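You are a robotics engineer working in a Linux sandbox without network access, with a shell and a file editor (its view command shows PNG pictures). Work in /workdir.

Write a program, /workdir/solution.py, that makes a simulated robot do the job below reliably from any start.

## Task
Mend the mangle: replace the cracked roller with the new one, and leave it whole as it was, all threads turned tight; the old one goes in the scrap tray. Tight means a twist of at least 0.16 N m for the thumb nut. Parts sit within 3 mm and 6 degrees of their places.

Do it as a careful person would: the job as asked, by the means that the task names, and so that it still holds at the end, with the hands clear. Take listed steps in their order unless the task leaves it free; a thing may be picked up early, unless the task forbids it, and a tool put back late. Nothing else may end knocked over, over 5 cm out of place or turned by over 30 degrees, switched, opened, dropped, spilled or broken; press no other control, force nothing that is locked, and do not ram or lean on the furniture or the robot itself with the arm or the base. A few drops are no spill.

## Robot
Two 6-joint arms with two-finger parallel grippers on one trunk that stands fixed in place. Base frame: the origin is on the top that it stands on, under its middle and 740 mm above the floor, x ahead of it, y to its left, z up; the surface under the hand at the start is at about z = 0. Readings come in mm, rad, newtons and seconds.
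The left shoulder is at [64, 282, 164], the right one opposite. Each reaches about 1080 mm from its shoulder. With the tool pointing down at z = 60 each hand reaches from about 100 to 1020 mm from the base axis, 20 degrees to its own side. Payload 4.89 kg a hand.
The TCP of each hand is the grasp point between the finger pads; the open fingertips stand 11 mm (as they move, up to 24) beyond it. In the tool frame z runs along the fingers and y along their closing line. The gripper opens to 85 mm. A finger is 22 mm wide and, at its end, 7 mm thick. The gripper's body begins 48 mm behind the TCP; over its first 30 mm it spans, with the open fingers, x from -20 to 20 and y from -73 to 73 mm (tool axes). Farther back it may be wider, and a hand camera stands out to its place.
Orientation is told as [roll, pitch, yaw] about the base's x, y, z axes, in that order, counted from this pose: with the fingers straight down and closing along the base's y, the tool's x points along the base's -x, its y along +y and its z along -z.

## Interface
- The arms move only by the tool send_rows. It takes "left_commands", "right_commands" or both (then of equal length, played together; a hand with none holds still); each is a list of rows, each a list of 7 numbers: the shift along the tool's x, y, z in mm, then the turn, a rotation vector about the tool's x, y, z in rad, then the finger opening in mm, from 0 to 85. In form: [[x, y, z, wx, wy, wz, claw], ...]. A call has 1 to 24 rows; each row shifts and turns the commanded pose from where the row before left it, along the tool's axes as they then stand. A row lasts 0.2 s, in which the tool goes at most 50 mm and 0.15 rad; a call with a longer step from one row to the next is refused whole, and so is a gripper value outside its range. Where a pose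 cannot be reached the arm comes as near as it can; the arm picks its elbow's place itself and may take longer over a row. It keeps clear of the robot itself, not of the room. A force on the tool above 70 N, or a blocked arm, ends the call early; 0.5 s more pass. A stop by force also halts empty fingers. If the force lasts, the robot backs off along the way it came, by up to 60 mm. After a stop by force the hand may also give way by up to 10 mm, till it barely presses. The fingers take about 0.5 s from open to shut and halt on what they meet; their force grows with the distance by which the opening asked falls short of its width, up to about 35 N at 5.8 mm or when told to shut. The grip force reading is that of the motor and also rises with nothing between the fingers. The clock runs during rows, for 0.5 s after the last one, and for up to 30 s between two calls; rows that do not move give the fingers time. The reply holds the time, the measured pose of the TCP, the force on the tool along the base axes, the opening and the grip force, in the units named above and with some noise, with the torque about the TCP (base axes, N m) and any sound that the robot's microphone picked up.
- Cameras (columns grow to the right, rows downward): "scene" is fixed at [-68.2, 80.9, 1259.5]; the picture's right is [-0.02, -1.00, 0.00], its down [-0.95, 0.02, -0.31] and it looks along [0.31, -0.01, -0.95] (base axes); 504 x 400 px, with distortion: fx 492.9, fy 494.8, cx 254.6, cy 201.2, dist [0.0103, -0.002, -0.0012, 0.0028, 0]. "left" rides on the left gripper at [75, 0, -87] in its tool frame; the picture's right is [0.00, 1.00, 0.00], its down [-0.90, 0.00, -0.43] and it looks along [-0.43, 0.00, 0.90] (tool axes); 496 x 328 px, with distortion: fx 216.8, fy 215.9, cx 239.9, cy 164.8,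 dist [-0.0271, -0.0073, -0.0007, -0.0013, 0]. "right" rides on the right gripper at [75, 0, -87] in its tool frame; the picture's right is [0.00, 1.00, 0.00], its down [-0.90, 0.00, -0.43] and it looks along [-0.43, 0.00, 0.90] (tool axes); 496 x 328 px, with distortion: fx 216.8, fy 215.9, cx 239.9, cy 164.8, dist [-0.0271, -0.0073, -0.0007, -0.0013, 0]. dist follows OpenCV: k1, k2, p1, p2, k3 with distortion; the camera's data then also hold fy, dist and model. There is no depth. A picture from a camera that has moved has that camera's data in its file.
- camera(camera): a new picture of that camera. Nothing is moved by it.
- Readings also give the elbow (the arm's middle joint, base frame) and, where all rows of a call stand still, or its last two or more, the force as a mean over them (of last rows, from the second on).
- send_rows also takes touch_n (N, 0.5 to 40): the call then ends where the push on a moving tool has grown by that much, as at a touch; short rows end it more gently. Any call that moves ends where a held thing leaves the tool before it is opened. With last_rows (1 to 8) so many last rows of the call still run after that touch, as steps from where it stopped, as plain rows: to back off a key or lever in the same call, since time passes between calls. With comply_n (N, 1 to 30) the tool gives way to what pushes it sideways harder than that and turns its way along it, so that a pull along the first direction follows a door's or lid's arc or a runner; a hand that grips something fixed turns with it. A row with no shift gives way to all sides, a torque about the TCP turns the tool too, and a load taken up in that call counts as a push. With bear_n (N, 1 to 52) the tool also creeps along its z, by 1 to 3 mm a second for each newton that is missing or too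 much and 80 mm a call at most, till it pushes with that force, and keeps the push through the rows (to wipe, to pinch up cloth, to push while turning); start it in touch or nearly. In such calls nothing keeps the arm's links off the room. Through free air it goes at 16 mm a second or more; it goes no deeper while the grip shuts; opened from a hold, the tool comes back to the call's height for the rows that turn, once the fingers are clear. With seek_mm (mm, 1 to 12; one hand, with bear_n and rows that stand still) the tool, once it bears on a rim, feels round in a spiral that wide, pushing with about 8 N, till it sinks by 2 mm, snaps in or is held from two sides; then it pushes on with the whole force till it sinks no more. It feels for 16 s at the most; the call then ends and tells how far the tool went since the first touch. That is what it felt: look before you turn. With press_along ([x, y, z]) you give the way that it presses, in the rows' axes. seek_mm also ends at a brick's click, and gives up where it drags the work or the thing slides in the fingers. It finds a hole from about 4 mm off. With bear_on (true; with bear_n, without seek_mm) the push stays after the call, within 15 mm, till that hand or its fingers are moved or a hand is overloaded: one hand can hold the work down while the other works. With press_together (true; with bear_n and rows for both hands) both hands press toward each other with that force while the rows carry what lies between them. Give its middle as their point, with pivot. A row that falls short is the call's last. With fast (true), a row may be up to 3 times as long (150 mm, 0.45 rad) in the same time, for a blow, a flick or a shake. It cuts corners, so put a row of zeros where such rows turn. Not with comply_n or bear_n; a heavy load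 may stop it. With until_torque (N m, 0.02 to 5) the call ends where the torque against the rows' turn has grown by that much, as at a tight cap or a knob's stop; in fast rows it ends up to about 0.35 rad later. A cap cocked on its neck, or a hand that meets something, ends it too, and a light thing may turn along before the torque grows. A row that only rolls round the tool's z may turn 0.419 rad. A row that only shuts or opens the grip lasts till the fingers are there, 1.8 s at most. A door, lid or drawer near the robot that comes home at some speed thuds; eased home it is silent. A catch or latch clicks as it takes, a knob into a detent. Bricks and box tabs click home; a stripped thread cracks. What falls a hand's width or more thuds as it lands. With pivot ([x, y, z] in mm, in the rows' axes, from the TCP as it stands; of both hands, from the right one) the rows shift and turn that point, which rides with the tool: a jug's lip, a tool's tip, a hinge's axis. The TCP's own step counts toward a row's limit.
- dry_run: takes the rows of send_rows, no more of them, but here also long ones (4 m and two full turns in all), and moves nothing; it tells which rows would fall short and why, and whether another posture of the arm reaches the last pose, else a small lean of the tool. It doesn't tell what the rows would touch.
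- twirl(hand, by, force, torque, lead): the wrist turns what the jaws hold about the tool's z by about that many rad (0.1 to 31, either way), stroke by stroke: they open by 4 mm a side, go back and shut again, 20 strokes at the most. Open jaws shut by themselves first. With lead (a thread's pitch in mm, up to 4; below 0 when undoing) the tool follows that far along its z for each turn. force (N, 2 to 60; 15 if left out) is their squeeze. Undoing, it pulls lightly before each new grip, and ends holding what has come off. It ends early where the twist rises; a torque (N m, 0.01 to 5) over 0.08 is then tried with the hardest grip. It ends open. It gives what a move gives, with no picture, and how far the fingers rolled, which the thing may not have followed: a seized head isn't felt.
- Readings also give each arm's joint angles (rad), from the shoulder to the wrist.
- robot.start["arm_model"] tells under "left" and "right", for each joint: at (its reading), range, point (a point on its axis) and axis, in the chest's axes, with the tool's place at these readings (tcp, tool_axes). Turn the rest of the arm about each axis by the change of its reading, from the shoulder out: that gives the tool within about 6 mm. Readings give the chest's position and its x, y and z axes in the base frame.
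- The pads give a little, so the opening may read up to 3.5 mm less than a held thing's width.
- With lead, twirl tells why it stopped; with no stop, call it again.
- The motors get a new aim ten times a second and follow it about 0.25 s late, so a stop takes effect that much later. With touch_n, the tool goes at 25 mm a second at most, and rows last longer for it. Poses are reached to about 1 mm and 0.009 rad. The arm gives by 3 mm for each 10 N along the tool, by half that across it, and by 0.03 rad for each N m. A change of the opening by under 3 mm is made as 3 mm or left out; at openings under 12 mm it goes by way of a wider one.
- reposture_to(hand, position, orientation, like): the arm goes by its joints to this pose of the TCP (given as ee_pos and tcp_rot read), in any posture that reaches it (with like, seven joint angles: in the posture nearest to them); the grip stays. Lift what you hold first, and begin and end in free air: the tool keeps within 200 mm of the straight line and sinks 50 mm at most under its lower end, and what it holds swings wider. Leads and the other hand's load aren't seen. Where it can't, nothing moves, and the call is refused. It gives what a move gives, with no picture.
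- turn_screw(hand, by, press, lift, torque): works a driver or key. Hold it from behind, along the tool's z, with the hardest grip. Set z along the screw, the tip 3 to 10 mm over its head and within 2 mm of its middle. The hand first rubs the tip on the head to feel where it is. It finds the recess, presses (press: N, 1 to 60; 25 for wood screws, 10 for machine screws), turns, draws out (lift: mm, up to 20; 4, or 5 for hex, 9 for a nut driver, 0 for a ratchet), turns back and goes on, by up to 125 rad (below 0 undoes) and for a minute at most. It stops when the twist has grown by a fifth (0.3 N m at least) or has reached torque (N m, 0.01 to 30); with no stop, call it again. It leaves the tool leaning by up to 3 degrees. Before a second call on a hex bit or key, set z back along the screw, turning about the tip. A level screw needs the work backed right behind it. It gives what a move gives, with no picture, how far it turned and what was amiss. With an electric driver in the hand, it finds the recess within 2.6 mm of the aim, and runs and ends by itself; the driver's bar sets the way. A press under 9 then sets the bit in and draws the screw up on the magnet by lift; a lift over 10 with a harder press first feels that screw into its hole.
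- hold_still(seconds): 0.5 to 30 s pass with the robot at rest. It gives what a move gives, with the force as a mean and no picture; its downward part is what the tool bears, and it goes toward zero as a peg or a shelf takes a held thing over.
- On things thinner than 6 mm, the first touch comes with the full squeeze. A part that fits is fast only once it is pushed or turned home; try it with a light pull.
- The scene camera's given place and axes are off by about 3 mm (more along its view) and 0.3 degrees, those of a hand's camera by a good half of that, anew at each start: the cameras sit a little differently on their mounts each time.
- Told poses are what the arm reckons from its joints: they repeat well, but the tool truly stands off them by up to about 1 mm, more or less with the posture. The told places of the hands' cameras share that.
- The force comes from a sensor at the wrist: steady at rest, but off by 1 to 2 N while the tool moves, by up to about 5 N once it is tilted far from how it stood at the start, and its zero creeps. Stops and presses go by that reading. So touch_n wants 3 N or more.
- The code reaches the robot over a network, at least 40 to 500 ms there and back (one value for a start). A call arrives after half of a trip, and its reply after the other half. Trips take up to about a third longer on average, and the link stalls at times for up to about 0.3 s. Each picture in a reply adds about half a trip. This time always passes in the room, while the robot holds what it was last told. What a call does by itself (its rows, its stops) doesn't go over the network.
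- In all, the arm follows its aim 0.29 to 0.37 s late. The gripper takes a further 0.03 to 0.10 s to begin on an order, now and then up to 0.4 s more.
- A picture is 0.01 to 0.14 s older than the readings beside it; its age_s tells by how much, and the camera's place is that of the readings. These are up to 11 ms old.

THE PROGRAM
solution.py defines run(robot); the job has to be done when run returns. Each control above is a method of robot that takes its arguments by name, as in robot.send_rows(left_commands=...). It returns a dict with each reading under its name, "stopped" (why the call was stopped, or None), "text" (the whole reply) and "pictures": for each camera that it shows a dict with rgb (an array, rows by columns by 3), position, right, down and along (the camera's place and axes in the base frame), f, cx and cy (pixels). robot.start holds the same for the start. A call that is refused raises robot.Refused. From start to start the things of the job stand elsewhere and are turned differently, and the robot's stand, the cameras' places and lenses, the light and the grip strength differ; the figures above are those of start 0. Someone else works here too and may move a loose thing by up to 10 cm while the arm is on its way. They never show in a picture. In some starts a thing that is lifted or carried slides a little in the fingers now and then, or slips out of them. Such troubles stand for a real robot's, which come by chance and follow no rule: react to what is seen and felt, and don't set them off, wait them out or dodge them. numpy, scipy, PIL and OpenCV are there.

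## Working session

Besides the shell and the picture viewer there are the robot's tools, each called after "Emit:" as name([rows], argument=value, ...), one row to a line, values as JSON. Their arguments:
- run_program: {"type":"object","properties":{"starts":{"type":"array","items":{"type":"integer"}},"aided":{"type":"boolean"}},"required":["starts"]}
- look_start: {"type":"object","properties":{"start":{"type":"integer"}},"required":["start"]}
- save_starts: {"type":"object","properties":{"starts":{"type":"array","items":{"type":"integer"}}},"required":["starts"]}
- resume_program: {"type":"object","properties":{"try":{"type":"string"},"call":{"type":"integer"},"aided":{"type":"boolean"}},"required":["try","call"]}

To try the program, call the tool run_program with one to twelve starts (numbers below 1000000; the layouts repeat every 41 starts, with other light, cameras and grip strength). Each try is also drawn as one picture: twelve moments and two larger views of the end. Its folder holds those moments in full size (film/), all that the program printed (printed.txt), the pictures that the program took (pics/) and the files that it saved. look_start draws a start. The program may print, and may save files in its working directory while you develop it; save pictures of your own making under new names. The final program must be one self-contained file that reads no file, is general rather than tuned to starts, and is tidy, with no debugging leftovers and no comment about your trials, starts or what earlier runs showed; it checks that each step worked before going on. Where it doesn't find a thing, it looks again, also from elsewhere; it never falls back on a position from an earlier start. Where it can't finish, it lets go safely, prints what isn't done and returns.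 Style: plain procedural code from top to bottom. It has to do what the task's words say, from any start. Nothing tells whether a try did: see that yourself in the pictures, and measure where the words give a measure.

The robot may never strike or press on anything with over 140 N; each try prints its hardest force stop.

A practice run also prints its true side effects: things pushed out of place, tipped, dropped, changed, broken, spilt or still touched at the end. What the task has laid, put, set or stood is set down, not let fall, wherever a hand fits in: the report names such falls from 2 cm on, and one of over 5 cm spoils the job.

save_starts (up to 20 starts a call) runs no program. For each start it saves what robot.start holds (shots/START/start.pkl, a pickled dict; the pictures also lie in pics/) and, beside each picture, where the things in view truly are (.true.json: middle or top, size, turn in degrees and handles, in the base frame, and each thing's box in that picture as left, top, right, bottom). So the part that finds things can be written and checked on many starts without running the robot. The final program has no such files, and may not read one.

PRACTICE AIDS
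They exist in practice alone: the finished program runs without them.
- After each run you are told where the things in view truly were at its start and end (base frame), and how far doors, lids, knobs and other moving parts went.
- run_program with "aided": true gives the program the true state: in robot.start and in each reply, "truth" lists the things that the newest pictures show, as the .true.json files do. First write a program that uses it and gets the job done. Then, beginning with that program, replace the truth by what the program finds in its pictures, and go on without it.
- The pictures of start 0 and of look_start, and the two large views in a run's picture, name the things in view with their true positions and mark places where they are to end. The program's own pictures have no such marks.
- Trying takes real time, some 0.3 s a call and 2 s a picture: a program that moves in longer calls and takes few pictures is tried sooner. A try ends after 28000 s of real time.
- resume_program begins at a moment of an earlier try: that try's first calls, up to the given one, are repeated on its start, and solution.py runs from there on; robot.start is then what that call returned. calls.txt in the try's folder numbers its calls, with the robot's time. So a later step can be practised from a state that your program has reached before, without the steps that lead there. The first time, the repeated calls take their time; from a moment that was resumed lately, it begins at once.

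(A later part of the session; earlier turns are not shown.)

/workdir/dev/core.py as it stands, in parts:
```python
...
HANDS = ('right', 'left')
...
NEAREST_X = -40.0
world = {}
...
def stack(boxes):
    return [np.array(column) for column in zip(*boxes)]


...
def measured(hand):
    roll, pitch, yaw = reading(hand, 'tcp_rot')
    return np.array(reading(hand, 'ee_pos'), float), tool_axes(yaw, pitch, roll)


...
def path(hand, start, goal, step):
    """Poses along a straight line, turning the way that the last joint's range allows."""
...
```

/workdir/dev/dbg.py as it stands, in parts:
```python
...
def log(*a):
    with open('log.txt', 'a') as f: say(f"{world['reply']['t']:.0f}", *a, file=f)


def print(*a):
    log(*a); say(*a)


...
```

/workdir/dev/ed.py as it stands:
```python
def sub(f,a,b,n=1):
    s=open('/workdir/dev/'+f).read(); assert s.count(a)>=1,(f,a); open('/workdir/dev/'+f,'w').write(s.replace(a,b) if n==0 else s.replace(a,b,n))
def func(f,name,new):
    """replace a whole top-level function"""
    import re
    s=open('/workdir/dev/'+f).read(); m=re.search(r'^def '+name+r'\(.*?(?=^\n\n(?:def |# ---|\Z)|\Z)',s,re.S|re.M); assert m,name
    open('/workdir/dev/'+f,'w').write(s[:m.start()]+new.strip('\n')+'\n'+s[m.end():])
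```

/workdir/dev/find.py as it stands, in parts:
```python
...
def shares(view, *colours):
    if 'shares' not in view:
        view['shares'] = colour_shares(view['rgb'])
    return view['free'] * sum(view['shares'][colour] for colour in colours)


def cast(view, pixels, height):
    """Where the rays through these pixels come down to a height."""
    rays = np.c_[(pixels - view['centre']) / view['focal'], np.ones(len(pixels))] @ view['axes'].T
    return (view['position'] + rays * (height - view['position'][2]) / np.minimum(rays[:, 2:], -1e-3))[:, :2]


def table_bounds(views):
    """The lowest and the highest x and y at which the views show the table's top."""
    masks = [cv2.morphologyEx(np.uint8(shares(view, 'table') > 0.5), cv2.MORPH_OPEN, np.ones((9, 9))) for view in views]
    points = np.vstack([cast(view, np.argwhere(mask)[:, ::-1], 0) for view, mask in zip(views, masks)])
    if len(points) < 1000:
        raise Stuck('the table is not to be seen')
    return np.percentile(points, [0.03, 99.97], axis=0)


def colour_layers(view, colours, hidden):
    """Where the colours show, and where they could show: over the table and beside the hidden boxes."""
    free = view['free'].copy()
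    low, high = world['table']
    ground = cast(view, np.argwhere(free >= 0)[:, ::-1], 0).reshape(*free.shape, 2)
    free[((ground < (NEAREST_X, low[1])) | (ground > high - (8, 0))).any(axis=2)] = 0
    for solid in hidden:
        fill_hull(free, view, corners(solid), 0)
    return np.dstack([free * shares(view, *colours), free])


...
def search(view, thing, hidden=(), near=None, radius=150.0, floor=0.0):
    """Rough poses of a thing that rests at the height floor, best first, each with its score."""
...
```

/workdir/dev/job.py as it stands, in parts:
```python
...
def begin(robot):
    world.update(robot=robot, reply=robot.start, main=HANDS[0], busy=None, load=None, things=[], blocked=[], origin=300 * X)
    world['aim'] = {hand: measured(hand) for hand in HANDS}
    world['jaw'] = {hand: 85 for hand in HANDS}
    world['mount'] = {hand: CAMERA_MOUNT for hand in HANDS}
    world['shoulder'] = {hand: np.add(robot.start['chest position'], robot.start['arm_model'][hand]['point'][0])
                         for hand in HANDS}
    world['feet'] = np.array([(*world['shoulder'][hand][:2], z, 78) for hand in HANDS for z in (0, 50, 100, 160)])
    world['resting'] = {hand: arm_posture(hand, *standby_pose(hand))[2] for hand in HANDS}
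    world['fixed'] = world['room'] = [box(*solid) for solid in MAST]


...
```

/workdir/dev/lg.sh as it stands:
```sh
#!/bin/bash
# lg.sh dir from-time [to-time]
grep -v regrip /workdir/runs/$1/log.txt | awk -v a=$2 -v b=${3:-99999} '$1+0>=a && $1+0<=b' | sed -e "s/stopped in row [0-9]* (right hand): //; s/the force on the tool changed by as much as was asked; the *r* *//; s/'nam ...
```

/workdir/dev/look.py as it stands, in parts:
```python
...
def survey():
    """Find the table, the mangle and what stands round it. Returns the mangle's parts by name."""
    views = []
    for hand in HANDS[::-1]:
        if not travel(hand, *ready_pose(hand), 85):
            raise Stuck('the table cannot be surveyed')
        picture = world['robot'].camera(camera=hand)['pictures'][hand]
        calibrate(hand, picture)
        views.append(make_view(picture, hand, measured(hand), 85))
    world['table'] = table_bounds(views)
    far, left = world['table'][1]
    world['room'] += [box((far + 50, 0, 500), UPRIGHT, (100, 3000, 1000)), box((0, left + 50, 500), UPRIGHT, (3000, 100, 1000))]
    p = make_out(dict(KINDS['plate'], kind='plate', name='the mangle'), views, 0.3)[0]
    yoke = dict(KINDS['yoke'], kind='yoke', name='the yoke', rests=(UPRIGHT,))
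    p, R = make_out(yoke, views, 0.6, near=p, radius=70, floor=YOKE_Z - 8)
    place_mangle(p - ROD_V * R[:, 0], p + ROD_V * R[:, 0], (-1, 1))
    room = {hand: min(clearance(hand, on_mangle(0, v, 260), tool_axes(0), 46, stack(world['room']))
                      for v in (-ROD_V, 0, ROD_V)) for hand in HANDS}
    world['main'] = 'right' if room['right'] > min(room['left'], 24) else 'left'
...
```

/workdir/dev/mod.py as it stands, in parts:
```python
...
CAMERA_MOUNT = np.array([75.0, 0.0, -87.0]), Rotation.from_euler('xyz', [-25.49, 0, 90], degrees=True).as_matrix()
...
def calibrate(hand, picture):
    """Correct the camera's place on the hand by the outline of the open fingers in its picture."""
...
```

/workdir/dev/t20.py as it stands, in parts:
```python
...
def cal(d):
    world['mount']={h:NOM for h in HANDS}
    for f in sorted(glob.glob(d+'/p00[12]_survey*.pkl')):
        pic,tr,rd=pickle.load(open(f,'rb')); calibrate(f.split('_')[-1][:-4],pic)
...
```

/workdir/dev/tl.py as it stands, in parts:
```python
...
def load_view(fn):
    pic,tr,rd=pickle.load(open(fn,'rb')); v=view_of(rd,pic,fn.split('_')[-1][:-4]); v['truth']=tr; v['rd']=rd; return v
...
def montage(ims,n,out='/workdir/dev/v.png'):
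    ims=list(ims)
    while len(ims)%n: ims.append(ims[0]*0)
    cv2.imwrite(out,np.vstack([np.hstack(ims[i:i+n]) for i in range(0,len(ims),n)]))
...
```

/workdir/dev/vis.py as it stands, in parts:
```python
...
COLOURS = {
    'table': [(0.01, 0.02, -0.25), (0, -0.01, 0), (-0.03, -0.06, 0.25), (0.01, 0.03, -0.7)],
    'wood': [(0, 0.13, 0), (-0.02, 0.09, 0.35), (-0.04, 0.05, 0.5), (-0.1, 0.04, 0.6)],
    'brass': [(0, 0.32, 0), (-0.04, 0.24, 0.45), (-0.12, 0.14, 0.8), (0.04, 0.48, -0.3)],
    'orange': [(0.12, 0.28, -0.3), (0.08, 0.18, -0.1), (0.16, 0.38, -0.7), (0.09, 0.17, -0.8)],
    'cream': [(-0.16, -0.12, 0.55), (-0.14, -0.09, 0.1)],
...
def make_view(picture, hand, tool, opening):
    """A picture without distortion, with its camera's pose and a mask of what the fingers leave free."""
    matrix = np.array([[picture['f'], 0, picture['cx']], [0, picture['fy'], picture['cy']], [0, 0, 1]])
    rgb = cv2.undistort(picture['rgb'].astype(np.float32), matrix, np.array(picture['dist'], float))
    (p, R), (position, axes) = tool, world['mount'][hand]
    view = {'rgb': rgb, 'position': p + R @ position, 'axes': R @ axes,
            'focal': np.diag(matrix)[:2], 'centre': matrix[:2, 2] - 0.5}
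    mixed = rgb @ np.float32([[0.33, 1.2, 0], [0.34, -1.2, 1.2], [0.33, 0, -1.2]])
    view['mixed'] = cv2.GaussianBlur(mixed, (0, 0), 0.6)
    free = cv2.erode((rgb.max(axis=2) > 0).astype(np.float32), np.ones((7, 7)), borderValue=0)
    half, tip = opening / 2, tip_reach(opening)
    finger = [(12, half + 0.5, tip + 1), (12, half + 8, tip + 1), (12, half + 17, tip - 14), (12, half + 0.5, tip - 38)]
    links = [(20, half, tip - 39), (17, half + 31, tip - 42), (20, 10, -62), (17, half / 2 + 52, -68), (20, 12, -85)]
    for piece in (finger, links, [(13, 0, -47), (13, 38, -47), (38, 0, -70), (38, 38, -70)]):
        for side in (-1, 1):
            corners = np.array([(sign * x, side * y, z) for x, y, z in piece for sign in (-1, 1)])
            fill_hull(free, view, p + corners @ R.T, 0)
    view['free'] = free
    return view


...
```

```bash
cd /workdir/dev; cat tl.py t20.py t23.py; cat ed.py; cat t26.py; cat mock.py
```

```text
# test helpers
import sys,glob,pickle,os,time
src=''.join(open(f'/workdir/dev/{n}.py').read() for n in os.environ.get('SRC','core vis mod').split())
exec(src)
np.set_printoptions(suppress=True,linewidth=200,precision=2)
def nominal_from(s,h):
    world['reply']=s; p,R=measured(h); pic=s['pictures'][h]
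    return R.T@(pic['position']-p), R.T@np.column_stack([pic['right'],pic['down'],pic['along']])
NOM=(np.array([75,0,-87.]),Rotation.from_euler('xyz',[-25.49,0,90],degrees=True).as_matrix())
def view_of(rd,pic,h):
    world['reply']=rd; v=make_view(pic,h,measured(h),reading(h,'opening')); v['tool']=measured(h); return v
def load_view(fn):
    pic,tr,rd=pickle.load(open(fn,'rb')); v=view_of(rd,pic,fn.split('_')[-1][:-4]); v['truth']=tr; v['rd']=rd; return v
def setup(n):
    s=pickle.load(open(f'/workdir/shots/{n}/start.pkl','rb'))
    world['mount']={h:NOM for h in ('left','right')}
    return s
def overlay(view,model,pose,k=4,box=None,gam=0.7,col=(0,255,0),im=None):
    if im is None: im=cv2.resize((255*(view['rgb'][:,:,::-1].clip(0,255)/255.)**gam).astype(np.uint8),None,fx=k,fy=k,interpolation=cv2.INTER_CUBIC)
    p,R=pose; e=seen_edges(model,(view['position']-p)@R); u=project(view,p+e[:,:3]@R.T); fr=sample(view['free'],u)>0.9
    for q,f in zip(u,fr): cv2.circle(im,tuple(((q+0.5)*k-0.5).round().astype(int).clip(-9999,9999).tolist()),1,col if f else (0,0,255),-1)
    if box:
        c=project(view,p); x,y=(c*k).astype(int); im=cv2.copyMakeBorder(im,box,box,box,box,0)
        x=int(np.clip(x,0,im.shape[1]-2*box)); y=int(np.clip(y,0,im.shape[0]-2*box)); im=im[y:y+2*box,x:x+2*box]
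    return im
def montage(ims,n,out='/workdir/dev/v.png'):
    ims=list(ims)
    while len(ims)%n: ims.append(ims[0]*0)
    cv2.imwrite(out,np.vstack([np.hstack(ims[i:i+n]) for i in range(0,len(ims),n)]))
def label(im,t):
    im=np.ascontiguousarray(im); cv2.putText(im,t,(4,14),0,0.45,(0,255,255),1); return im
def setup_cal(n):
    s=setup(n%41)
    for h in ('left','right'): calibrate(h,s['pictures'][h])
    return s
def tpose(t): return np.array(t['centre'],float),spin(Z*np.radians(t['yaw']))
def tnear(v,name,p=None):
    p=v['tool'][0] if p is None else p
    c=[t for t in v['truth'] if t['name']==name]; return min(c,key=lambda t:np.linalg.norm(np.array(t['centre'])-p)) if c else None
import os,re; os.environ['SRC']='core vis mod find plan look'
exec(open('tl.py').read())
world['table']=np.array([[128,-1000],[800,1000.]])
def cal(d):
    world['mount']={h:NOM for h in HANDS}
    for f in sorted(glob.glob(d+'/p00[12]_survey*.pkl')):
        pic,tr,rd=pickle.load(open(f,'rb')); calibrate(f.split('_')[-1][:-4],pic)
if __name__=='__main__':
 th=KINDS['nut']
 for d in sorted(glob.glob('/workdir/runs/018*')):
    cal(d); L=open(d+'/log.txt').read().split('\n'); last=None
    for l in L:
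        m=re.search(r'sight p(\d+) the \w+ nut',l)
        if m: last=int(m[1])
        m=re.search(r'take p(\d+) True \[',l)
        if m and last and int(m[1])==last+1:
            a,b=[load_view(glob.glob(f'{d}/p{k:03d}*.pkl')[0]) for k in (last,last+1)]
            t=tnear(b,'thumb nut'); c=np.array(t['centre'],float); out=[]
            if t['tilt']<45: H=[(c*(1,1,0)+8*Z,R) for R in (UPRIGHT,UPSIDE_DOWN)]
            else:
                r=[x for x in search(b,th,(),c,30) if abs(x[1][1][2,2])<0.5][0][1]; H=[r,(r[0],spin(PI*Z)@r[1])]
            for vs in ([a],[b],[a,b]):
                fs=[fit_thing(vs,th,h,6,0,0.3) for h in H]
                if t['tilt']>45: fs.sort(key=lambda f:np.linalg.norm(f[0][0]-c))
                out.append(f"{fs[0][1]:.2f}/{fs[1][1]:.2f}"+(f"({np.linalg.norm(fs[0][0][0]-c):.1f},{np.linalg.norm(fs[1][0][0]-c):.1f})" if t['tilt']>45 else ''))
            print(d[-7:],last,t['tilt'],*out)
exec(open('t20.py').read().split("if __name__")[0])
import json
TN={'yoke':'yoke bar','cracked roller':'cracked roller','new roller':'new roller'}
KN={'yoke':'yoke','cracked roller':'old roller','new roller':'new roller'}
def rebuild(d):
    cal(d); L=open(d+'/log.txt').read(); m=re.search(r'survey \[(.*?)\].*table (\[\[.*?\]\])',L)
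    o=np.array(m[1].split(),float); world['table']=np.array(eval(m[2])); far,left=world['table'][1]
    world['room']=[box(*s) for s in MAST]+[box((far+50,0,500),UPRIGHT,(100,3000,1000)),box((0,left+50,500),UPRIGHT,(3000,100,1000))]
    world['room']+=leaflet_boxes([load_view(f) for f in sorted(glob.glob(d+'/p00[123]_survey*'))])
    place_mangle(o-ROD_V*Y,o+ROD_V*Y,(-1,)); world['things']=[]
    world['shoulder']={'left':np.array([60,420,164.]),'right':np.array([60,-420,164.])}
    return L
def cases():
    for d in sorted(glob.glob('/workdir/runs/020*')):
        L=open(d+'/log.txt').read()
        for m in re.finditer(r'trace p(\d+) the (yoke|cracked roller|new roller)',L):
            k=int(m[1]); fs=[]
            while k>0 and glob.glob(f'{d}/p{k:03d}_*')[0].split('_')[-2] in('trace','<listcomp>') and len(fs)<12: fs.insert(0,glob.glob(f'{d}/p{k:03d}_*')[0]); k-=1
            for i in range(0,len(fs)-3,4): yield d,m[2],fs[i:i+4]
def true_fit(views,th,t):
    c=np.array(t['centre'],float); best=None
    for yaw in np.radians(t['yaw'])+np.array([0,-.15,.15]):
      for sl in ((0,) if c[2]<22 and th['kind']!='yoke' or c[2]<10 else (-.7,-.35,-0.1,0,0.1,.35,.7)):
        for rest in th['rests']:
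            f=fit_pose(views,th['model'],(c,spin(Z*yaw)@spin(Y*sl)@rest),np.array([1,1,1,0,.1,.1]))
            if best is None or f[1]>best[1]: best=f
    return best
if __name__=='__main__':
  last=None; out=[]
  for d,name,fs in cases():
    if d!=last: rebuild(d); last=d
    views=[load_view(f) for f in fs]; th=dict(KINDS[KN[name]],kind=KN[name],name=name)
    t=[x for v in views for x in v['truth'] if x['name']==TN[name]]
    near=np.mean([v['tool'][0] for v in views],axis=0)
    if not t: print(d[-7:],fs[0][-26:-18],name,'no truth'); continue
    (p,R),share=true_fit(views,th,t[-1])
    lay=[(v,colour_layers(v,th['colours'],())) for v in views]
    pl=np.array([[*p,-np.arcsin(R[2,0]),bearing(R[:,0])]])
    cs=[colour_score([l],th.get('coloured',th['size']),UPRIGHT,pl)[0] for l in lay]
    print(d[-7:],os.path.basename(fs[0])[:4],name[:5],p.round(),f'sl {R[2,0]:.2f} off {apart(p,near):.0f} share {share:.2f}',np.round([fit_pose([v],th['model'],(p,R),np.zeros(6),(2,))[1] for v in views],2),'col',np.round(cs,2))
def sub(f,a,b,n=1):
    s=open('/workdir/dev/'+f).read(); assert s.count(a)>=1,(f,a); open('/workdir/dev/'+f,'w').write(s.replace(a,b) if n==0 else s.replace(a,b,n))
def func(f,name,new):
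    """replace a whole top-level function"""
    import re
    s=open('/workdir/dev/'+f).read(); m=re.search(r'^def '+name+r'\(.*?(?=^\n\n(?:def |# ---|\Z)|\Z)',s,re.S|re.M); assert m,name
    open('/workdir/dev/'+f,'w').write(s[:m.start()]+new.strip('\n')+'\n'+s[m.end():])
import sys; __name__='x'
exec(open('mock.py').read())
import builtins
def case(n,name,p,yaw,rest=UPRIGHT,slope=0):
    global T,LOG,PARK
    T=layout(n); LOG=[]; PARK=[]; m=Mock(n); begin(m); things=survey(); th=things[name]
    gone={'nut':0,'yoke':2,'block':3,'roller':5}[name.split()[-1]]
    for k in ['the right nut','the left nut','the yoke','the right block','the left block'][:gone]:
        t=things[k]; c,foot,y=parking(t)[0]; t.update(at='table',pose=(foot+t['size'][2]/2*Z,spin(Z*y)))
    if name=='the new roller': things['the cracked roller'].update(at='tray',pose=(world['tray']['pose'][0]+10*Z,UPRIGHT))
    th.update(at='table',pose=(np.array(p,float),spin(Z*np.radians(yaw))@spin(Y*slope)@rest)); t0=time.time(); g=_plan(th,'table',[])
    builtins.print(n,name,p,yaw,g and (g['hand'],g['p'],Rotation.from_matrix(g['R']@np.diag([-1.,1,-1])).as_euler('xyz',degrees=True),g['offset'],g['way'][-1]),f'{time.time()-t0:.0f}s',flush=True)
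    return th
if len(sys.argv)==1:
    case(3,'the new roller',(125.5,-57.6,21),131); th=case(6,'the new roller',(73.7,42.4,21),84); case(8,'the new roller',(716,14,21),98)
    case(6,'the new roller',(67,-38,21),100);case(10,'the cracked roller',(30,-188,21),40); case(0,'the cracked roller',(136,181,21),40)
# offline planning test with a kinematic stand-in for the robot
import sys,os,json,glob,pickle,time
exec(''.join(open(f'/workdir/dev/{n}.py').read() for n in 'core vis mod find plan look job'.split()))
np.set_printoptions(suppress=True,linewidth=200,precision=0)
def layout(n):
    T={}
    for f in glob.glob(f'/workdir/shots/{n}/pics/*.true.json'):
        for t in json.load(open(f))['things']: T.setdefault(t['name'],t)
    return T
class Mock:
    class Refused(Exception): pass
    def __init__(s,n):
        s.start=pickle.load(open(f'/workdir/shots/{n}/start.pkl','rb')); world['reply']=s.start
        s.pose={h:measured(h) for h in HANDS}; s.jaw={h:85 for h in HANDS}; s.rows=0; s.width=30
    def hold_still(s,seconds): pass
    def send_rows(s,**k):
        stopped=None
        for h in HANDS:
            rows=k.get(h+'_commands')
            if not rows: continue
            p,R=s.pose[h]
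            for r in rows:
                assert np.linalg.norm(r[:3])<=50 and (np.linalg.norm(r[3:6])<=0.15 or (abs(r[3])+abs(r[4])<1e-9 and abs(r[5])<0.419)),r
                p,R=p+R@r[:3],R@spin(r[3:6]); s.rows+=1
            if k.get('touch_n') and world['load'] and p[2]<s.pose[h][0][2]-5: stopped='touch'; p=p+6*Z
            s.pose[h]=p,R; s.jaw[h]=rows[-1][6]
        out=dict(stopped=stopped,text='',t=s.rows*0.2)
        for h in HANDS:
            p,R=s.pose[h]; out[h+'_ee_pos']=p; out[h+'_tcp_rot']=Rotation.from_matrix(R@np.diag([-1.,1,-1])).as_euler('xyz')
            out[h+'_opening']=s.jaw[h] or s.width; out[h+'_wrist_force']=[0,0,0]
        return out
def tp(t): return np.array(t['centre'],float),spin(Z*np.radians(t['yaw']))
def survey():
    y=T['yoke bar']['centre']; o=np.array([round((y[0]+2)/50)*50-1.7,round(y[1]/50)*50,0.])
    world['table']=np.array([[-100,o[1]-795],[o[0]+452,o[1]+795]])
    far, left = world['table'][1]
    world['room'] += [box((far + 50, 0, 500), UPRIGHT, (100, 3000, 1000)), box((0, left + 50, 500), UPRIGHT, (3000, 100, 1000))]
    if 'mangle leaflet' in T:
        c,R=tp(T['mangle leaflet']); R=R@spin(Z*PI/2); foot=c*(1,1,0)-R@(96,0,0); width=430
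        world['room']+=[box(foot+R@(70,0,131),R@spin(Y*0.46),(8,width,296)),box(foot+R@(162,0,133),R,(64,width,266)),box(foot+R@(115,0,40),R,(150,width,80))]
    rods=[o+(0,s*ROD_V,0) for s in(-1,1)]; place_mangle(*rods,(-1,))
    rooms={hand:min(clearance(hand,on_mangle(0,v,260),tool_axes(0),46,stack(world['room'])) for v in(-ROD_V,0,ROD_V)) for hand in HANDS}
    world['main']=max(HANDS,key=lambda h:min(rooms[h],25)-(h=='left'))
    LOG.append(f"o {o[:2]} {world['main']} {rooms['right']:.0f}/{rooms['left']:.0f}")
    across, along = spin(Z * world['yaw']), spin(Z * (world['yaw'] + PI / 2))
    for side, word, rod in zip((-1, 1), ('right', 'left'), rods):
        add_thing('nut', f'the {word} nut', (np.r_[rod[:2], LOOSE_NUT_Z], across))
        add_thing('block', f'the {word} block', (on_mangle(0, side * BLOCK_V, BLOCK_Z), along * (side, side, 1)))
    add_thing('yoke', 'the yoke', (on_mangle(0, 0, YOKE_Z), along))
    old = add_thing('old roller', 'the cracked roller', (on_mangle(0, 0, ROLLER_Z), along))
    world['tray'], new = add_thing('tray', 'the scrap tray'), add_thing('new roller', 'the new roller')
    world['tray'].update(pose=(o+(20,-345,15),UPRIGHT),at='table'); new.update(pose=tp(T['new roller']),at='table',seat=old['seat'])
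    cr=add_thing('cradle','the cradle'); cr.update(pose=tp(T['roller cradle']) if 'roller cradle' in T else (o+(10,330,13),UPRIGHT),at='table')
    return {t['name']:t for t in world['things']}
def look(h): return {'x':1}
def find(t):
    t['at']=None; assert look_down_on(np.r_[t['pose'][0][:2],10],bearing(t['pose'][1][:,0])),'no viewpoint'; t['at']='table'; t['views']=[]
def find_tray(): assert look_down_on(world['tray']['pose'][0],bearing(world['tray']['pose'][1][:,1]),300),'no tray view'
def fit_thing(v,t,pose,*a): return pose,1
def check_hold(h): pass
def unscrew(n): go_to_nut(n,NUT_Z); move(world['main'],world['aim'][world['main']][0]+30*Z)
def tighten(n): unscrew(n); return 0
def print(*a):
    if 'Stopped' in a[0] or 'could not' in a[0]: LOG.append('!!!! '+a[0][:100])
_plan,_route,_release=plan,route,release
def plan(t,goal,failed):
    t0=time.time(); g=_plan(t,goal,failed); dt=time.time()-t0
    if g:
        world['robot'].width=g['width']-0.7
        e=Rotation.from_matrix(g['R']@np.diag([-1.,1,-1])).as_euler('xyz',degrees=True)
        if t['kind']=='new roller' or failed or abs(e[:2]).max()>1 or dt>2 or VERB: LOG.append(f"[{t['name'][4:]}>{goal} {g['hand'][0]} e{e} off{g['offset']} j{g['jaw']:.0f} way{g['way'][-1]} {dt:.1f}s]")
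    else: LOG.append(f"[{t['name'][4:]}>{goal} none {dt:.1f}s]")
    return g
def route(h,s,g,jaw):
    p=g[0]; t0=time.time(); r=_route(h,s,g,jaw); dt=time.time()-t0
    if r is None or len(r)>2 or dt>2: LOG.append(f"(route {h[0]} {world['aim'][h][0]}>{p} {r and len(r)} {dt:.1f}s)")
    return r
def release(h,at):
    t=world['load']['thing']; _release(h,at)
    if at=='table': PARK.append(f"{t['kind'][0]}{t['pose'][0][:2]-world['origin'][:2]}{'|' if abs(t['pose'][1][0,0])>0.7 else '-'}")
VERB=os.environ.get('V')
import builtins
if __name__=='__main__':
  for n in map(int,sys.argv[1:]):
    T=layout(n); LOG=[]; PARK=[]; m=Mock(n); t0=time.time(); run(m)
    builtins.print(n,*LOG,'park',*PARK,f'rows {m.rows} {time.time()-t0:.0f}s',flush=True)
```

```bash
cd /workdir/runs/023_start83; ls . film pics | head -80; grep survey log.txt | cut -c1-900; cat printed.txt | head; grep -n "" calls.txt | sed -n '1,3p'; awk '{ if ($0 ~ /t=?4[89][0-9]|t=?50[0-9]/) print }' calls.txt | cut -c1-250 | head -20
```

```text
.:
calls.txt
film
film.png
log.txt
p001_survey_left.pkl
p002_survey_right.pkl
p003_survey_right.pkl
p004_findrod_right.pkl
p005_findrod_right.pkl
p006_findrod_right.pkl
p007_findrod_right.pkl
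p008_findtray_right.pkl
p009_trace_right.pkl
p010_trace_right.pkl
p011_trace_right.pkl
p012_trace_right.pkl
p013_findtray_right.pkl
p014_tour_left.pkl
p015_tour_left.pkl
p016_tour_right.pkl
p017_tour_left.pkl
p018_examine_right.pkl
p019_take_left.pkl
p020_examine_right.pkl
p021_take_right.pkl
p022_checkhold_right.pkl
p023_examine_right.pkl
p024_take_right.pkl
p025_checkhold_right.pkl
p026_examine_right.pkl
p027_take_right.pkl
p028_examine_right.pkl
p029_tour_right.pkl
p030_tour_right.pkl
p031_tour_right.pkl
p032_examine_right.pkl
p033_examine_right.pkl
p034_examine_right.pkl
p035_take_right.pkl
p036_examine_right.pkl
p037_examine_right.pkl
p038_examine_right.pkl
p039_take_right.pkl
p040_examine_right.pkl
p041_take_right.pkl
p042_checkhold_right.pkl
p043_examine_right.pkl
p044_take_right.pkl
p045_trace_right.pkl
p046_trace_right.pkl
p047_trace_right.pkl
p048_trace_right.pkl
p049_trace_right.pkl
p050_trace_right.pkl
p051_trace_right.pkl
p052_trace_right.pkl
p053_examine_right.pkl
p054_take_right.pkl
p055_examine_right.pkl
p056_take_right.pkl
p057_checkhold_right.pkl
p058_checkhold_right.pkl
p059_examine_right.pkl
p060_take_right.pkl
p061_checkhold_right.pkl
p062_examine_right.pkl
p063_take_right.pkl
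p064_examine_right.pkl
p065_take_right.pkl
p066_checkhold_right.pkl
pics
printed.txt
solution.py

film:
00_0s.png
01_48s.png
02_94s.png
03_155s.png
56 survey [ 348.6 -249.7    0. ] -0.0004 right table [[131.09691140740384, -1034.8615513307955], [1116.1257822553316, 1187.688517831617]] crank [348.7 -54.7  48. ] room [array([ 0.,  0., 40.]), array([-28.,   0.,  92.]), array([-108.,    0.,  560.]), array([1166.1,    0. ,  500. ]), array([   0. , 1237.7,  500. ]), array([605.6,  54.2, 131. ]), array([697.6,  55. , 133. ]), array([650.6,  54.6,  40. ])] {'the scrap tray': array([ 370.9, -598. ,   15. ]), 'the new roller': array([860.5, 597.6,  21. ]), 'the cradle': array([355.,  78.,  13.])}
DROPPED the left block
DROPPED the yoke
the right nut is tight at 0.61 N m
DROPPED the left nut
the left nut is tight at 0.59 N m
The mangle is mended.
1:1 2.2 s send_rows
2:2 4.2 s send_rows
3:3 7.8 s send_rows
```

```bash
cd /workdir/dev; cat > t32.py <<'EOF'
exec(open('t23.py').read().split("if __name__=='__main__':\n  last")[0])
d=sys.argv[1]; cal(d)
ims=[]
for f in sorted(glob.glob(d+'/p00[12]_survey*')):
    v=load_view(f); a=v['rgb'][:,:,::-1].clip(0,255).astype(np.uint8); m=cv2.morphologyEx(np.uint8(shares(v,'table')>0.5),cv2.MORPH_OPEN,np.ones((9,9)))
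    ims+=[cv2.resize(a,None,fx=1.5,fy=1.5),cv2.resize(np.dstack([m*255]*3),None,fx=1.5,fy=1.5)]
montage(ims,2)
EOF
python3 t32.py /workdir/runs/023_start83
```

```text
(no output)
```

View /workdir/dev/v.png

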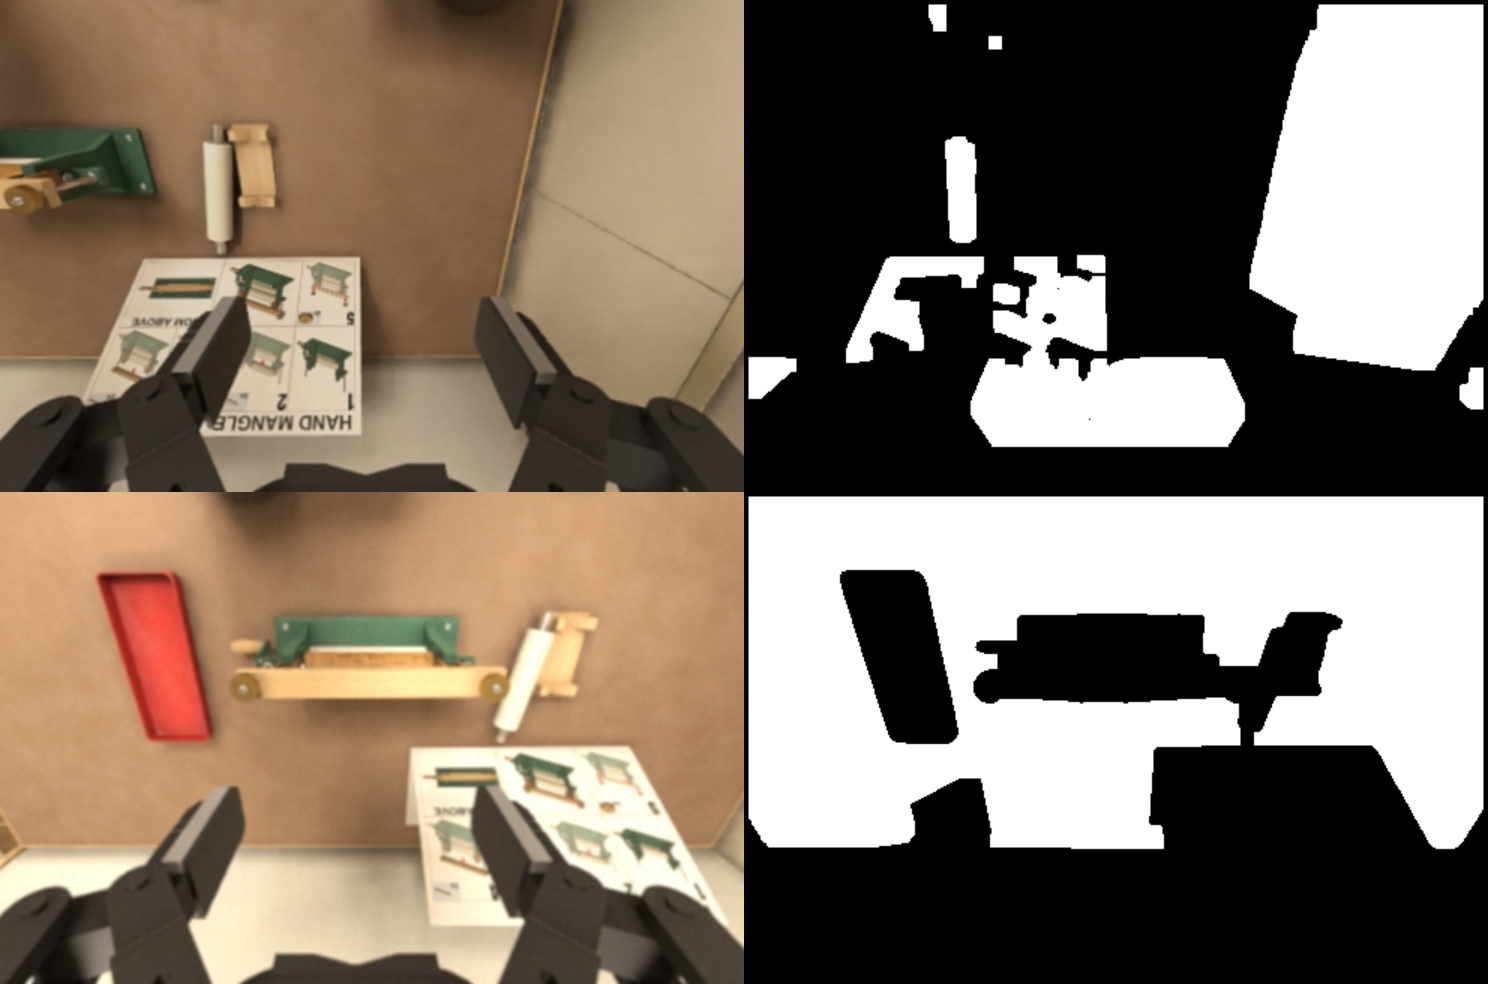

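```bash
cd /workdir/dev; cat > t33.py <<'EOF'
exec(open('t23.py').read().split("if __name__=='__main__':\n  last")[0])
def tints(rgb):
    red, green, blue = np.moveaxis(np.log(cv2.GaussianBlur(rgb, (0, 0), 0.8) + 6), -1, 0)
    return np.dstack([red - green, green - blue, green])
def old(tint):
    brown = tint[(np.abs(tint[..., 0] - 0.25) < 0.16) & (np.abs(tint[..., 1] - 0.27) < 0.17) & (tint[...,2] > 3.9)]
    table = np.median(brown, axis=0) if len(brown) > 500 else np.array([0.22, 0.27, 4.75])
    for _ in range(4):
        close = brown[np.linalg.norm(brown[:, :2] - table[:2], axis=1) < 0.05]
        table = np.median(close, axis=0) if len(close) > 200 else table
    return table
np.set_printoptions(precision=3)
world['mount']={h:NOM for h in HANDS}
for d in sorted(glob.glob('/workdir/runs/02[23]_*')):
  for h in HANDS:
    fs=sorted(glob.glob(f'{d}/p*_{h}.pkl')); T=np.array([old(tints(load_view(f)['rgb'])) for f in fs])
    dev=T-T[0]; k=np.abs(dev[:,:2]).max(axis=1).argmax()
    print(d[-8:],h[0],len(fs),T[0],'min',dev.min(axis=0),'max',dev.max(axis=0),os.path.basename(fs[k])[:14])
EOF
python3 t33.py
```

```text
_start60 r 30 [0.175 0.203 4.939] min [-0.012 -0.03  -0.202] max [0.018 0.028 0.139] p026_examine_r
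_start60 l 3 [0.207 0.253 5.024] min [-0.017 -0.04  -0.159] max [0.    0.    0.089] p016_checkhold
_start63 r 32 [0.206 0.216 4.909] min [-0.019 -0.026 -0.204] max [0.017 0.015 0.263] p015_checkhold
_start63 l 1 [0.221 0.284 4.845] min [0. 0. 0.] max [0. 0. 0.] p001_survey_le
_start64 r 36 [0.23  0.246 4.828] min [-0.022 -0.013 -0.264] max [0.008 0.028 0.086] p037_take_righ
_start64 l 2 [0.219 0.239 4.674] min [-0.013 -0.016  0.   ] max [0.    0.    0.022] p014_take_left
_start65 r 29 [0.223 0.297 4.884] min [-0.017 -0.011 -0.19 ] max [0.007 0.009 0.129] p027_take_righ
_start65 l 3 [0.309 0.343 4.853] min [-0.019 -0.016 -0.276] max [0.002 0.004 0.068] p015_checkhold
_start67 r 27 [0.213 0.301 4.821] min [-0.018 -0.019 -0.251] max [0.009 0.019 0.132] p025_examine_r
_start67 l 3 [0.175 0.278 4.843] min [-0.02  -0.026  0.   ] max [0.006 0.    0.159] p015_checkhold
_start68 r 31 [0.193 0.291 5.039] min [-0.014 -0.032 -0.247] max [0.013 0.019 0.152] p015_checkhold
_start68 l 1 [0.212 0.303 5.053] min [0. 0. 0.] max [0. 0. 0.] p001_survey_le
_start69 r 59 [0.188 0.249 4.863] min [-0.022 -0.026 -0.276] max [0.015 0.011 0.133] p030_examine_r
_start69 l 12 [0.189 0.236 4.782] min [-0.012 -0.012 -0.141] max [0.003 0.011 0.208] p065_tour_left
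_start70 r 31 [0.197 0.259 4.851] min [-0.021 -0.023 -0.387] max [0.018 0.033 0.11 ] p028_take_righ
_start70 l 5 [0.217 0.263 4.548] min [-0.001 -0.004 -0.08 ] max [0.006 0.006 0.   ] p015_trace_lef
_start72 r 30 [0.199 0.216 4.882] min [-0.011 -0.015 -0.362] max [0.01  0.019 0.037] p025_checkhold
_start72 l 1 [0.185 0.201 4.917] min [0. 0. 0.] max [0. 0. 0.] p001_survey_le
_start75 r 29 [0.217 0.263 4.64 ] min [-0.013 -0.01  -0.195] max [0.004 0.022 0.13 ] p023_take_righ
_start75 l 3 [0.219 0.293 4.692] min [-0.022 -0.019 -0.048] max [0.    0.    0.171] p015_checkhold
_start76 r 32 [0.235 0.27  4.828] min [-0.022 -0.049 -0.194] max [0.026 0.029 0.348] p015_checkhold
_start76 l 1 [0.201 0.274 4.931] min [0. 0. 0.] max [0. 0. 0.] p001_survey_le
_start77 r 37 [0.201 0.286 5.116] min [-0.003 -0.011 -0.362] max [0.019 0.021 0.044] p033_take_righ
_start77 l 3 [0.127 0.262 4.985] min [-0.009 -0.014 -0.014] max [0.    0.    0.056] p024_take_left
start102 r 90 [0.197 0.279 4.87 ] min [-0.022 -0.03  -0.243] max [0.014 0.019 0.219] p090_take_righ
start102 l 7 [0.218 0.301 4.779] min [-0.012 -0.005 -0.333] max [0.002 0.025 0.131] p044_tour_left
start112 r 38 [0.217 0.32  4.789] min [-0.015 -0.02  -0.518] max [0.025 0.039 0.07 ] p031_take_righ
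start112 l 3 [0.24  0.319 4.827] min [-0.024 -0.025 -0.101] max [0.    0.    0.216] p015_checkhold
start114 r 36 [0.227 0.25  4.81 ] min [-0.035 -0.04  -0.213] max [0.006 0.012 0.281] p015_checkhold
start114 l 1 [0.225 0.272 4.681] min [0. 0. 0.] max [0. 0. 0.] p001_survey_le
_start69 r 49 [0.189 0.249 4.864] min [-0.016 -0.015 -0.23 ] max [0.01 0.01 0.14] p032_checkhold
_start69 l 11 [0.189 0.236 4.784] min [-0.027 -0.023 -0.014] max [0.002 0.005 0.244] p024_checkhold
_start83 r 61 [0.253 0.306 5.055] min [-0.017 -0.024 -0.573] max [0.036 0.053 0.027] p056_take_righ
_start83 l 5 [0.131 0.21  5.062] min [ 0.     0.    -0.413] max [0.136 0.1   0.   ] p017_tour_left
_start86 r 56 [0.215 0.299 4.501] min [-0.025 -0.021 -0.119] max [0.    0.014 0.19 ] p015_checkhold
_start86 l 3 [0.181 0.281 4.747] min [-0.035 -0.037 -0.086] max [0.    0.001 0.257] p038_take_left
_start87 r 9 [0.27  0.352 4.953] min [-0.02  -0.023 -0.025] max [0.007 0.006 0.251] p008_examine_r
_start87 l 1 [0.25  0.317 4.852] min [0. 0. 0.] max [0. 0. 0.] p001_survey_le
_start89 r 56 [0.238 0.296 4.796] min [-0.029 -0.025 -0.272] max [0.016 0.024 0.218] p016_checkhold
_start89 l 2 [0.208 0.304 4.772] min [ 0.    -0.006 -0.081] max [0.001 0.    0.   ] p032_take_left
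_start91 r 66 [0.244 0.285 4.978] min [-0.021 -0.046 -0.093] max [0.008 0.013 0.272] p064_trace_rig
_start91 l 12 [0.185 0.262 4.98 ] min [-0.013 -0.022 -0.24 ] max [0.016 0.    0.062] p076_tour_left
_start93 r 53 [0.185 0.258 4.769] min [-0.019 -0.022 -0.247] max [0.011 0.012 0.152] p022_take_righ
_start93 l 3 [0.246 0.267 4.888] min [-0.029 -0.021 -0.022] max [0.    0.    0.158] p015_checkhold
_start96 r 94 [0.222 0.253 4.853] min [-0.023 -0.023 -0.406] max [0.018 0.036 0.135] p099_take_righ
_start96 l 6 [0.252 0.289 4.821] min [-0.147 -0.108 -0.285] max [0.009 0.023 0.329] p047_tour_left
_start98 r 40 [0.196 0.258 4.825] min [-0.02  -0.021 -0.288] max [0.013 0.021 0.149] p017_take_righ
_start98 l 1 [0.247 0.283 4.748] min [0. 0. 0.] max [0. 0. 0.] p001_survey_le
```

```bash
cd /workdir/dev; cat > /tmp/e.py <<'EOF'
exec(open('ed.py').read())
func('vis.py','colour_shares','''
def tints(view):
    red, green, blue = np.moveaxis(np.log(cv2.GaussianBlur(view['rgb'], (0, 0), 0.8) + 6), -1, 0)
    return np.dstack([red - green, green - blue, green])


def commonest(tint, guess):
    """The commonest tint near a guess, deep shadows left aside."""
    lit = tint[tint[..., 2] > guess[2] - 1]
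    for _ in range(4):
        close = lit[np.linalg.norm(lit[:, :2] - guess[:2], axis=1) < 0.05]
        guess = np.median(close, axis=0) if len(close) > 200 else guess
    return guess


def colour_shares(view):
    """For each colour class, how far every pixel belongs to it."""
    tint, scale = tints(view), np.float32([1.3, 1.0, 0.18])
    tint = (tint - commonest(tint, world['tint'][view['hand']])) * scale
    unlike = np.stack([np.min([np.linalg.norm(tint - scale * np.float32(shade), axis=2) for shade in shades], axis=0)
                       for shades in COLOURS.values()])
    weight = np.exp((unlike.min(axis=0) - unlike) / 0.015)
    return dict(zip(COLOURS, weight / weight.sum(axis=0)))
''')
sub('vis.py',"view = {'rgb': rgb, 'position'","view = {'hand': hand, 'rgb': rgb, 'position'")
sub('find.py',"colour_shares(view['rgb'])","colour_shares(view)")
sub('find.py','''def table_bounds(views):''','''def ground_under(view):
    """Where each pixel's ray comes down to the table's height."""
    return cast(view, np.argwhere(view['free'] >= 0)[:, ::-1], 0).reshape(*view['free'].shape, 2)


def table_tint(view):
    """The table's tint in this camera, from the stretch right in front of the robot."""
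    ahead = (np.abs(ground_under(view) - (300, 0)) < (170, 450)).all(axis=2) & (view['free'] > 0)
    tint = tints(view)[ahead]
    return commonest(tint, np.median(tint, axis=0))


def table_bounds(views):''')
sub('find.py','''    free = view['free'].copy()
    low, high = world['table']
    ground = cast(view, np.argwhere(free >= 0)[:, ::-1], 0).reshape(*free.shape, 2)
    free[((ground < (NEAREST_X, low[1])) | (ground > high - (8, 0))).any(axis=2)] = 0
''','''    free, ground = view['free'].copy(), ground_under(view)
    low, high = world['table']
    free[((ground < (NEAREST_X, low[1])) | (ground > high - (8, 12))).any(axis=2)] = 0
''')
sub('look.py','''        views.append(make_view(picture, hand, measured(hand), 85))
''','''        views.append(make_view(picture, hand, measured(hand), 85))
        world['tint'][hand] = table_tint(views[-1])
''')
sub('job.py',"    world['mount'] = {hand: CAMERA_MOUNT for hand in HANDS}\n","    world['mount'], world['tint'] = {hand: CAMERA_MOUNT for hand in HANDS}, {}\n")
sub('t20.py',"calibrate(f.split('_')[-1][:-4],pic)","h=f.split('_')[-1][:-4]; calibrate(h,pic); world.setdefault('tint',{})[h]=table_tint(load_view(f))")
EOF
python3 /tmp/e.py; cat > t34.py <<'EOF'
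exec(open('t33.py').read().split("np.set_printoptions")[0].replace('def tints','def tints0'))
np.set_printoptions(precision=3)
for d in sorted(glob.glob('/workdir/runs/0[12][0-9]_*')):
  if not glob.glob(d+'/p002_survey*'): continue
  cal(d); vs=[load_view(f) for f in sorted(glob.glob(d+'/p00[12]_survey*'))]
  m=re.search(r'survey \[(.*?)\]',open(d+'/log.txt').read())
  if not m: continue
  o=np.array(m[1].split(),float); b=table_bounds(vs)
  dv=[commonest(tints(v),world['tint'][v['hand']])-old(tints0(v['rgb'])) for v in vs]
  print(d[-12:],(b[1]-o[:2]).round().astype(int),int(b[0,1]-o[1]),np.abs(dv).max(axis=0)[:2] if np.abs(dv).max()>0.01 else '',end=' | ')
EOF
python3 t34.py
```

```text
Traceback (most recent call last):
  File "/workdir/dev/t34.py", line 6, in <module>
    m=re.search(r'survey \[(.*?)\]',open(d+'/log.txt').read())
                                    ~~~~^^^^^^^^^^^^^^
FileNotFoundError: [Errno 2] No such file or directory: '/workdir/runs/015_start1/log.txt'
```

```bash
cd /workdir/dev; grep -n "DROPPED\|Stopped" ../runs/023_start93/log.txt | cut -c1-120; W=200 ./lg.sh 023_start93 1100 | head -60
```

```text
77:616 DROPPED the left block r [348.0, 149.1, 264.4] [0.005, 0.0, 1.572] F[0.0, -0.0, -0.3] T[0.01, 0.02, 0.04] op 0.0 
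94:714 DROPPED the yoke r [348.0, 51.4, 289.9] [0.003, 0.005, 1.567] F[-0.0, 0.4, -0.3] T[-0.08, 0.01, 0.0] op 0.0 
130:1030 DROPPED the left nut r [348.5, 186.3, 289.6] [0.004, -0.003, -0.003] F[-0.3, 0.1, -0.3] T[-0.01, -0.07, -0.01] 
159:1181 Stopped: the left nut is not on its rod. Not done: the left nut (tightened)
1104 take p47 True [480.9 138.9 8. ] yaw -43.5 z [0. 0. 1.] | err [-0.1 -0.1 0. ] tyaw -149.0 tilt 180 r [481, 138.5, 71.2] [-0.005, -0.002, 2.384] F[-0.2, 0.3, -0.4] op 28.1 
1111 hold p48 nut [-1.1 0. 23.4] tilt [0. 0. 0.] err [-0.4 0.3 4.6]
1116 hold p49 nut [-1.2 0.1 23.4] tilt [0. 0. 0.] err [-0.9 -0.1 4.9]
1122 STOP {'touch_n': 10} [345.8, 187, 257.5] [0.004, -0.002, 0] F[-0.4, 0.6, 0.5] op 28.1 
1122 hold p50 nut [-1. 0. 22.8] tilt [0. 0. 0.] err [-0.8 0.1 4.3]
1126 STOP {'bear_n': 10, 'seek_mm': 4} it sank and bears again, or is held from two sides; com r [347, 187, 234.7] [-0.002, -0.002, -0.002] F[-0.2, -0.2, 4.7] op 27.5 
1127 hold p51 nut [-1.2 0. 23.1] tilt [0. 0. 0.] err [-0.2 0.1 5.3]
1135 hold p52 nut [-1.3 0. 23.1] tilt [0. 0. 0.] err [-1.4 0.5 5.8]
1141 STOP {'touch_n': 14} [346.4, 185.6, 256.9] [-0.002, -0.005, -0.004] F[0.1, 1.4, 0.5] op 27.5 
1141 hold p53 nut [-0.9 0.1 22.3] tilt [0. 0. 0.] err [-0.4 -0.4 4.4]
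1145 STOP {'bear_n': 10, 'seek_mm': 4} it sank and bears again, or is held from two sides; com r [347.6, 186.5, 234.2] [-0.002, 0.003, -0.003] F[-0.7, 0.5, 5.1] op 27.5 
1146 hold p54 nut [-1. 0. 22.3] tilt [0. 0. 0.] err [-0.6 -0.4 4.9]
1154 hold p55 nut [-1. 0. 22.4] tilt [0. 0. 0.] err [-0.5 0.1 5.3]
1160 STOP {'touch_n': 18} [344.7, 186.4, 255.3] [-0.005, -0.005, 0.005] F[0.3, 0.2, 0] op 27.5 
1160 hold p56 nut [-0.1 0.1 19.4] tilt [0. 0. 0.] err [ 0.1 -0.6 4.1]
1166 STOP {'bear_n': 10, 'seek_mm': 4} it sank and bears again, or is held from two sides; com r [347.9, 186.4, 242.3] [0, 0.002, 0.003] F[1.4, 1.3, 6.4] op 27.5 
1166 fit_in True [ 0.1 -0.3 -2.1]
1181 Stopped: left nut is not on its rod. Not done: left nut (tightened)
```

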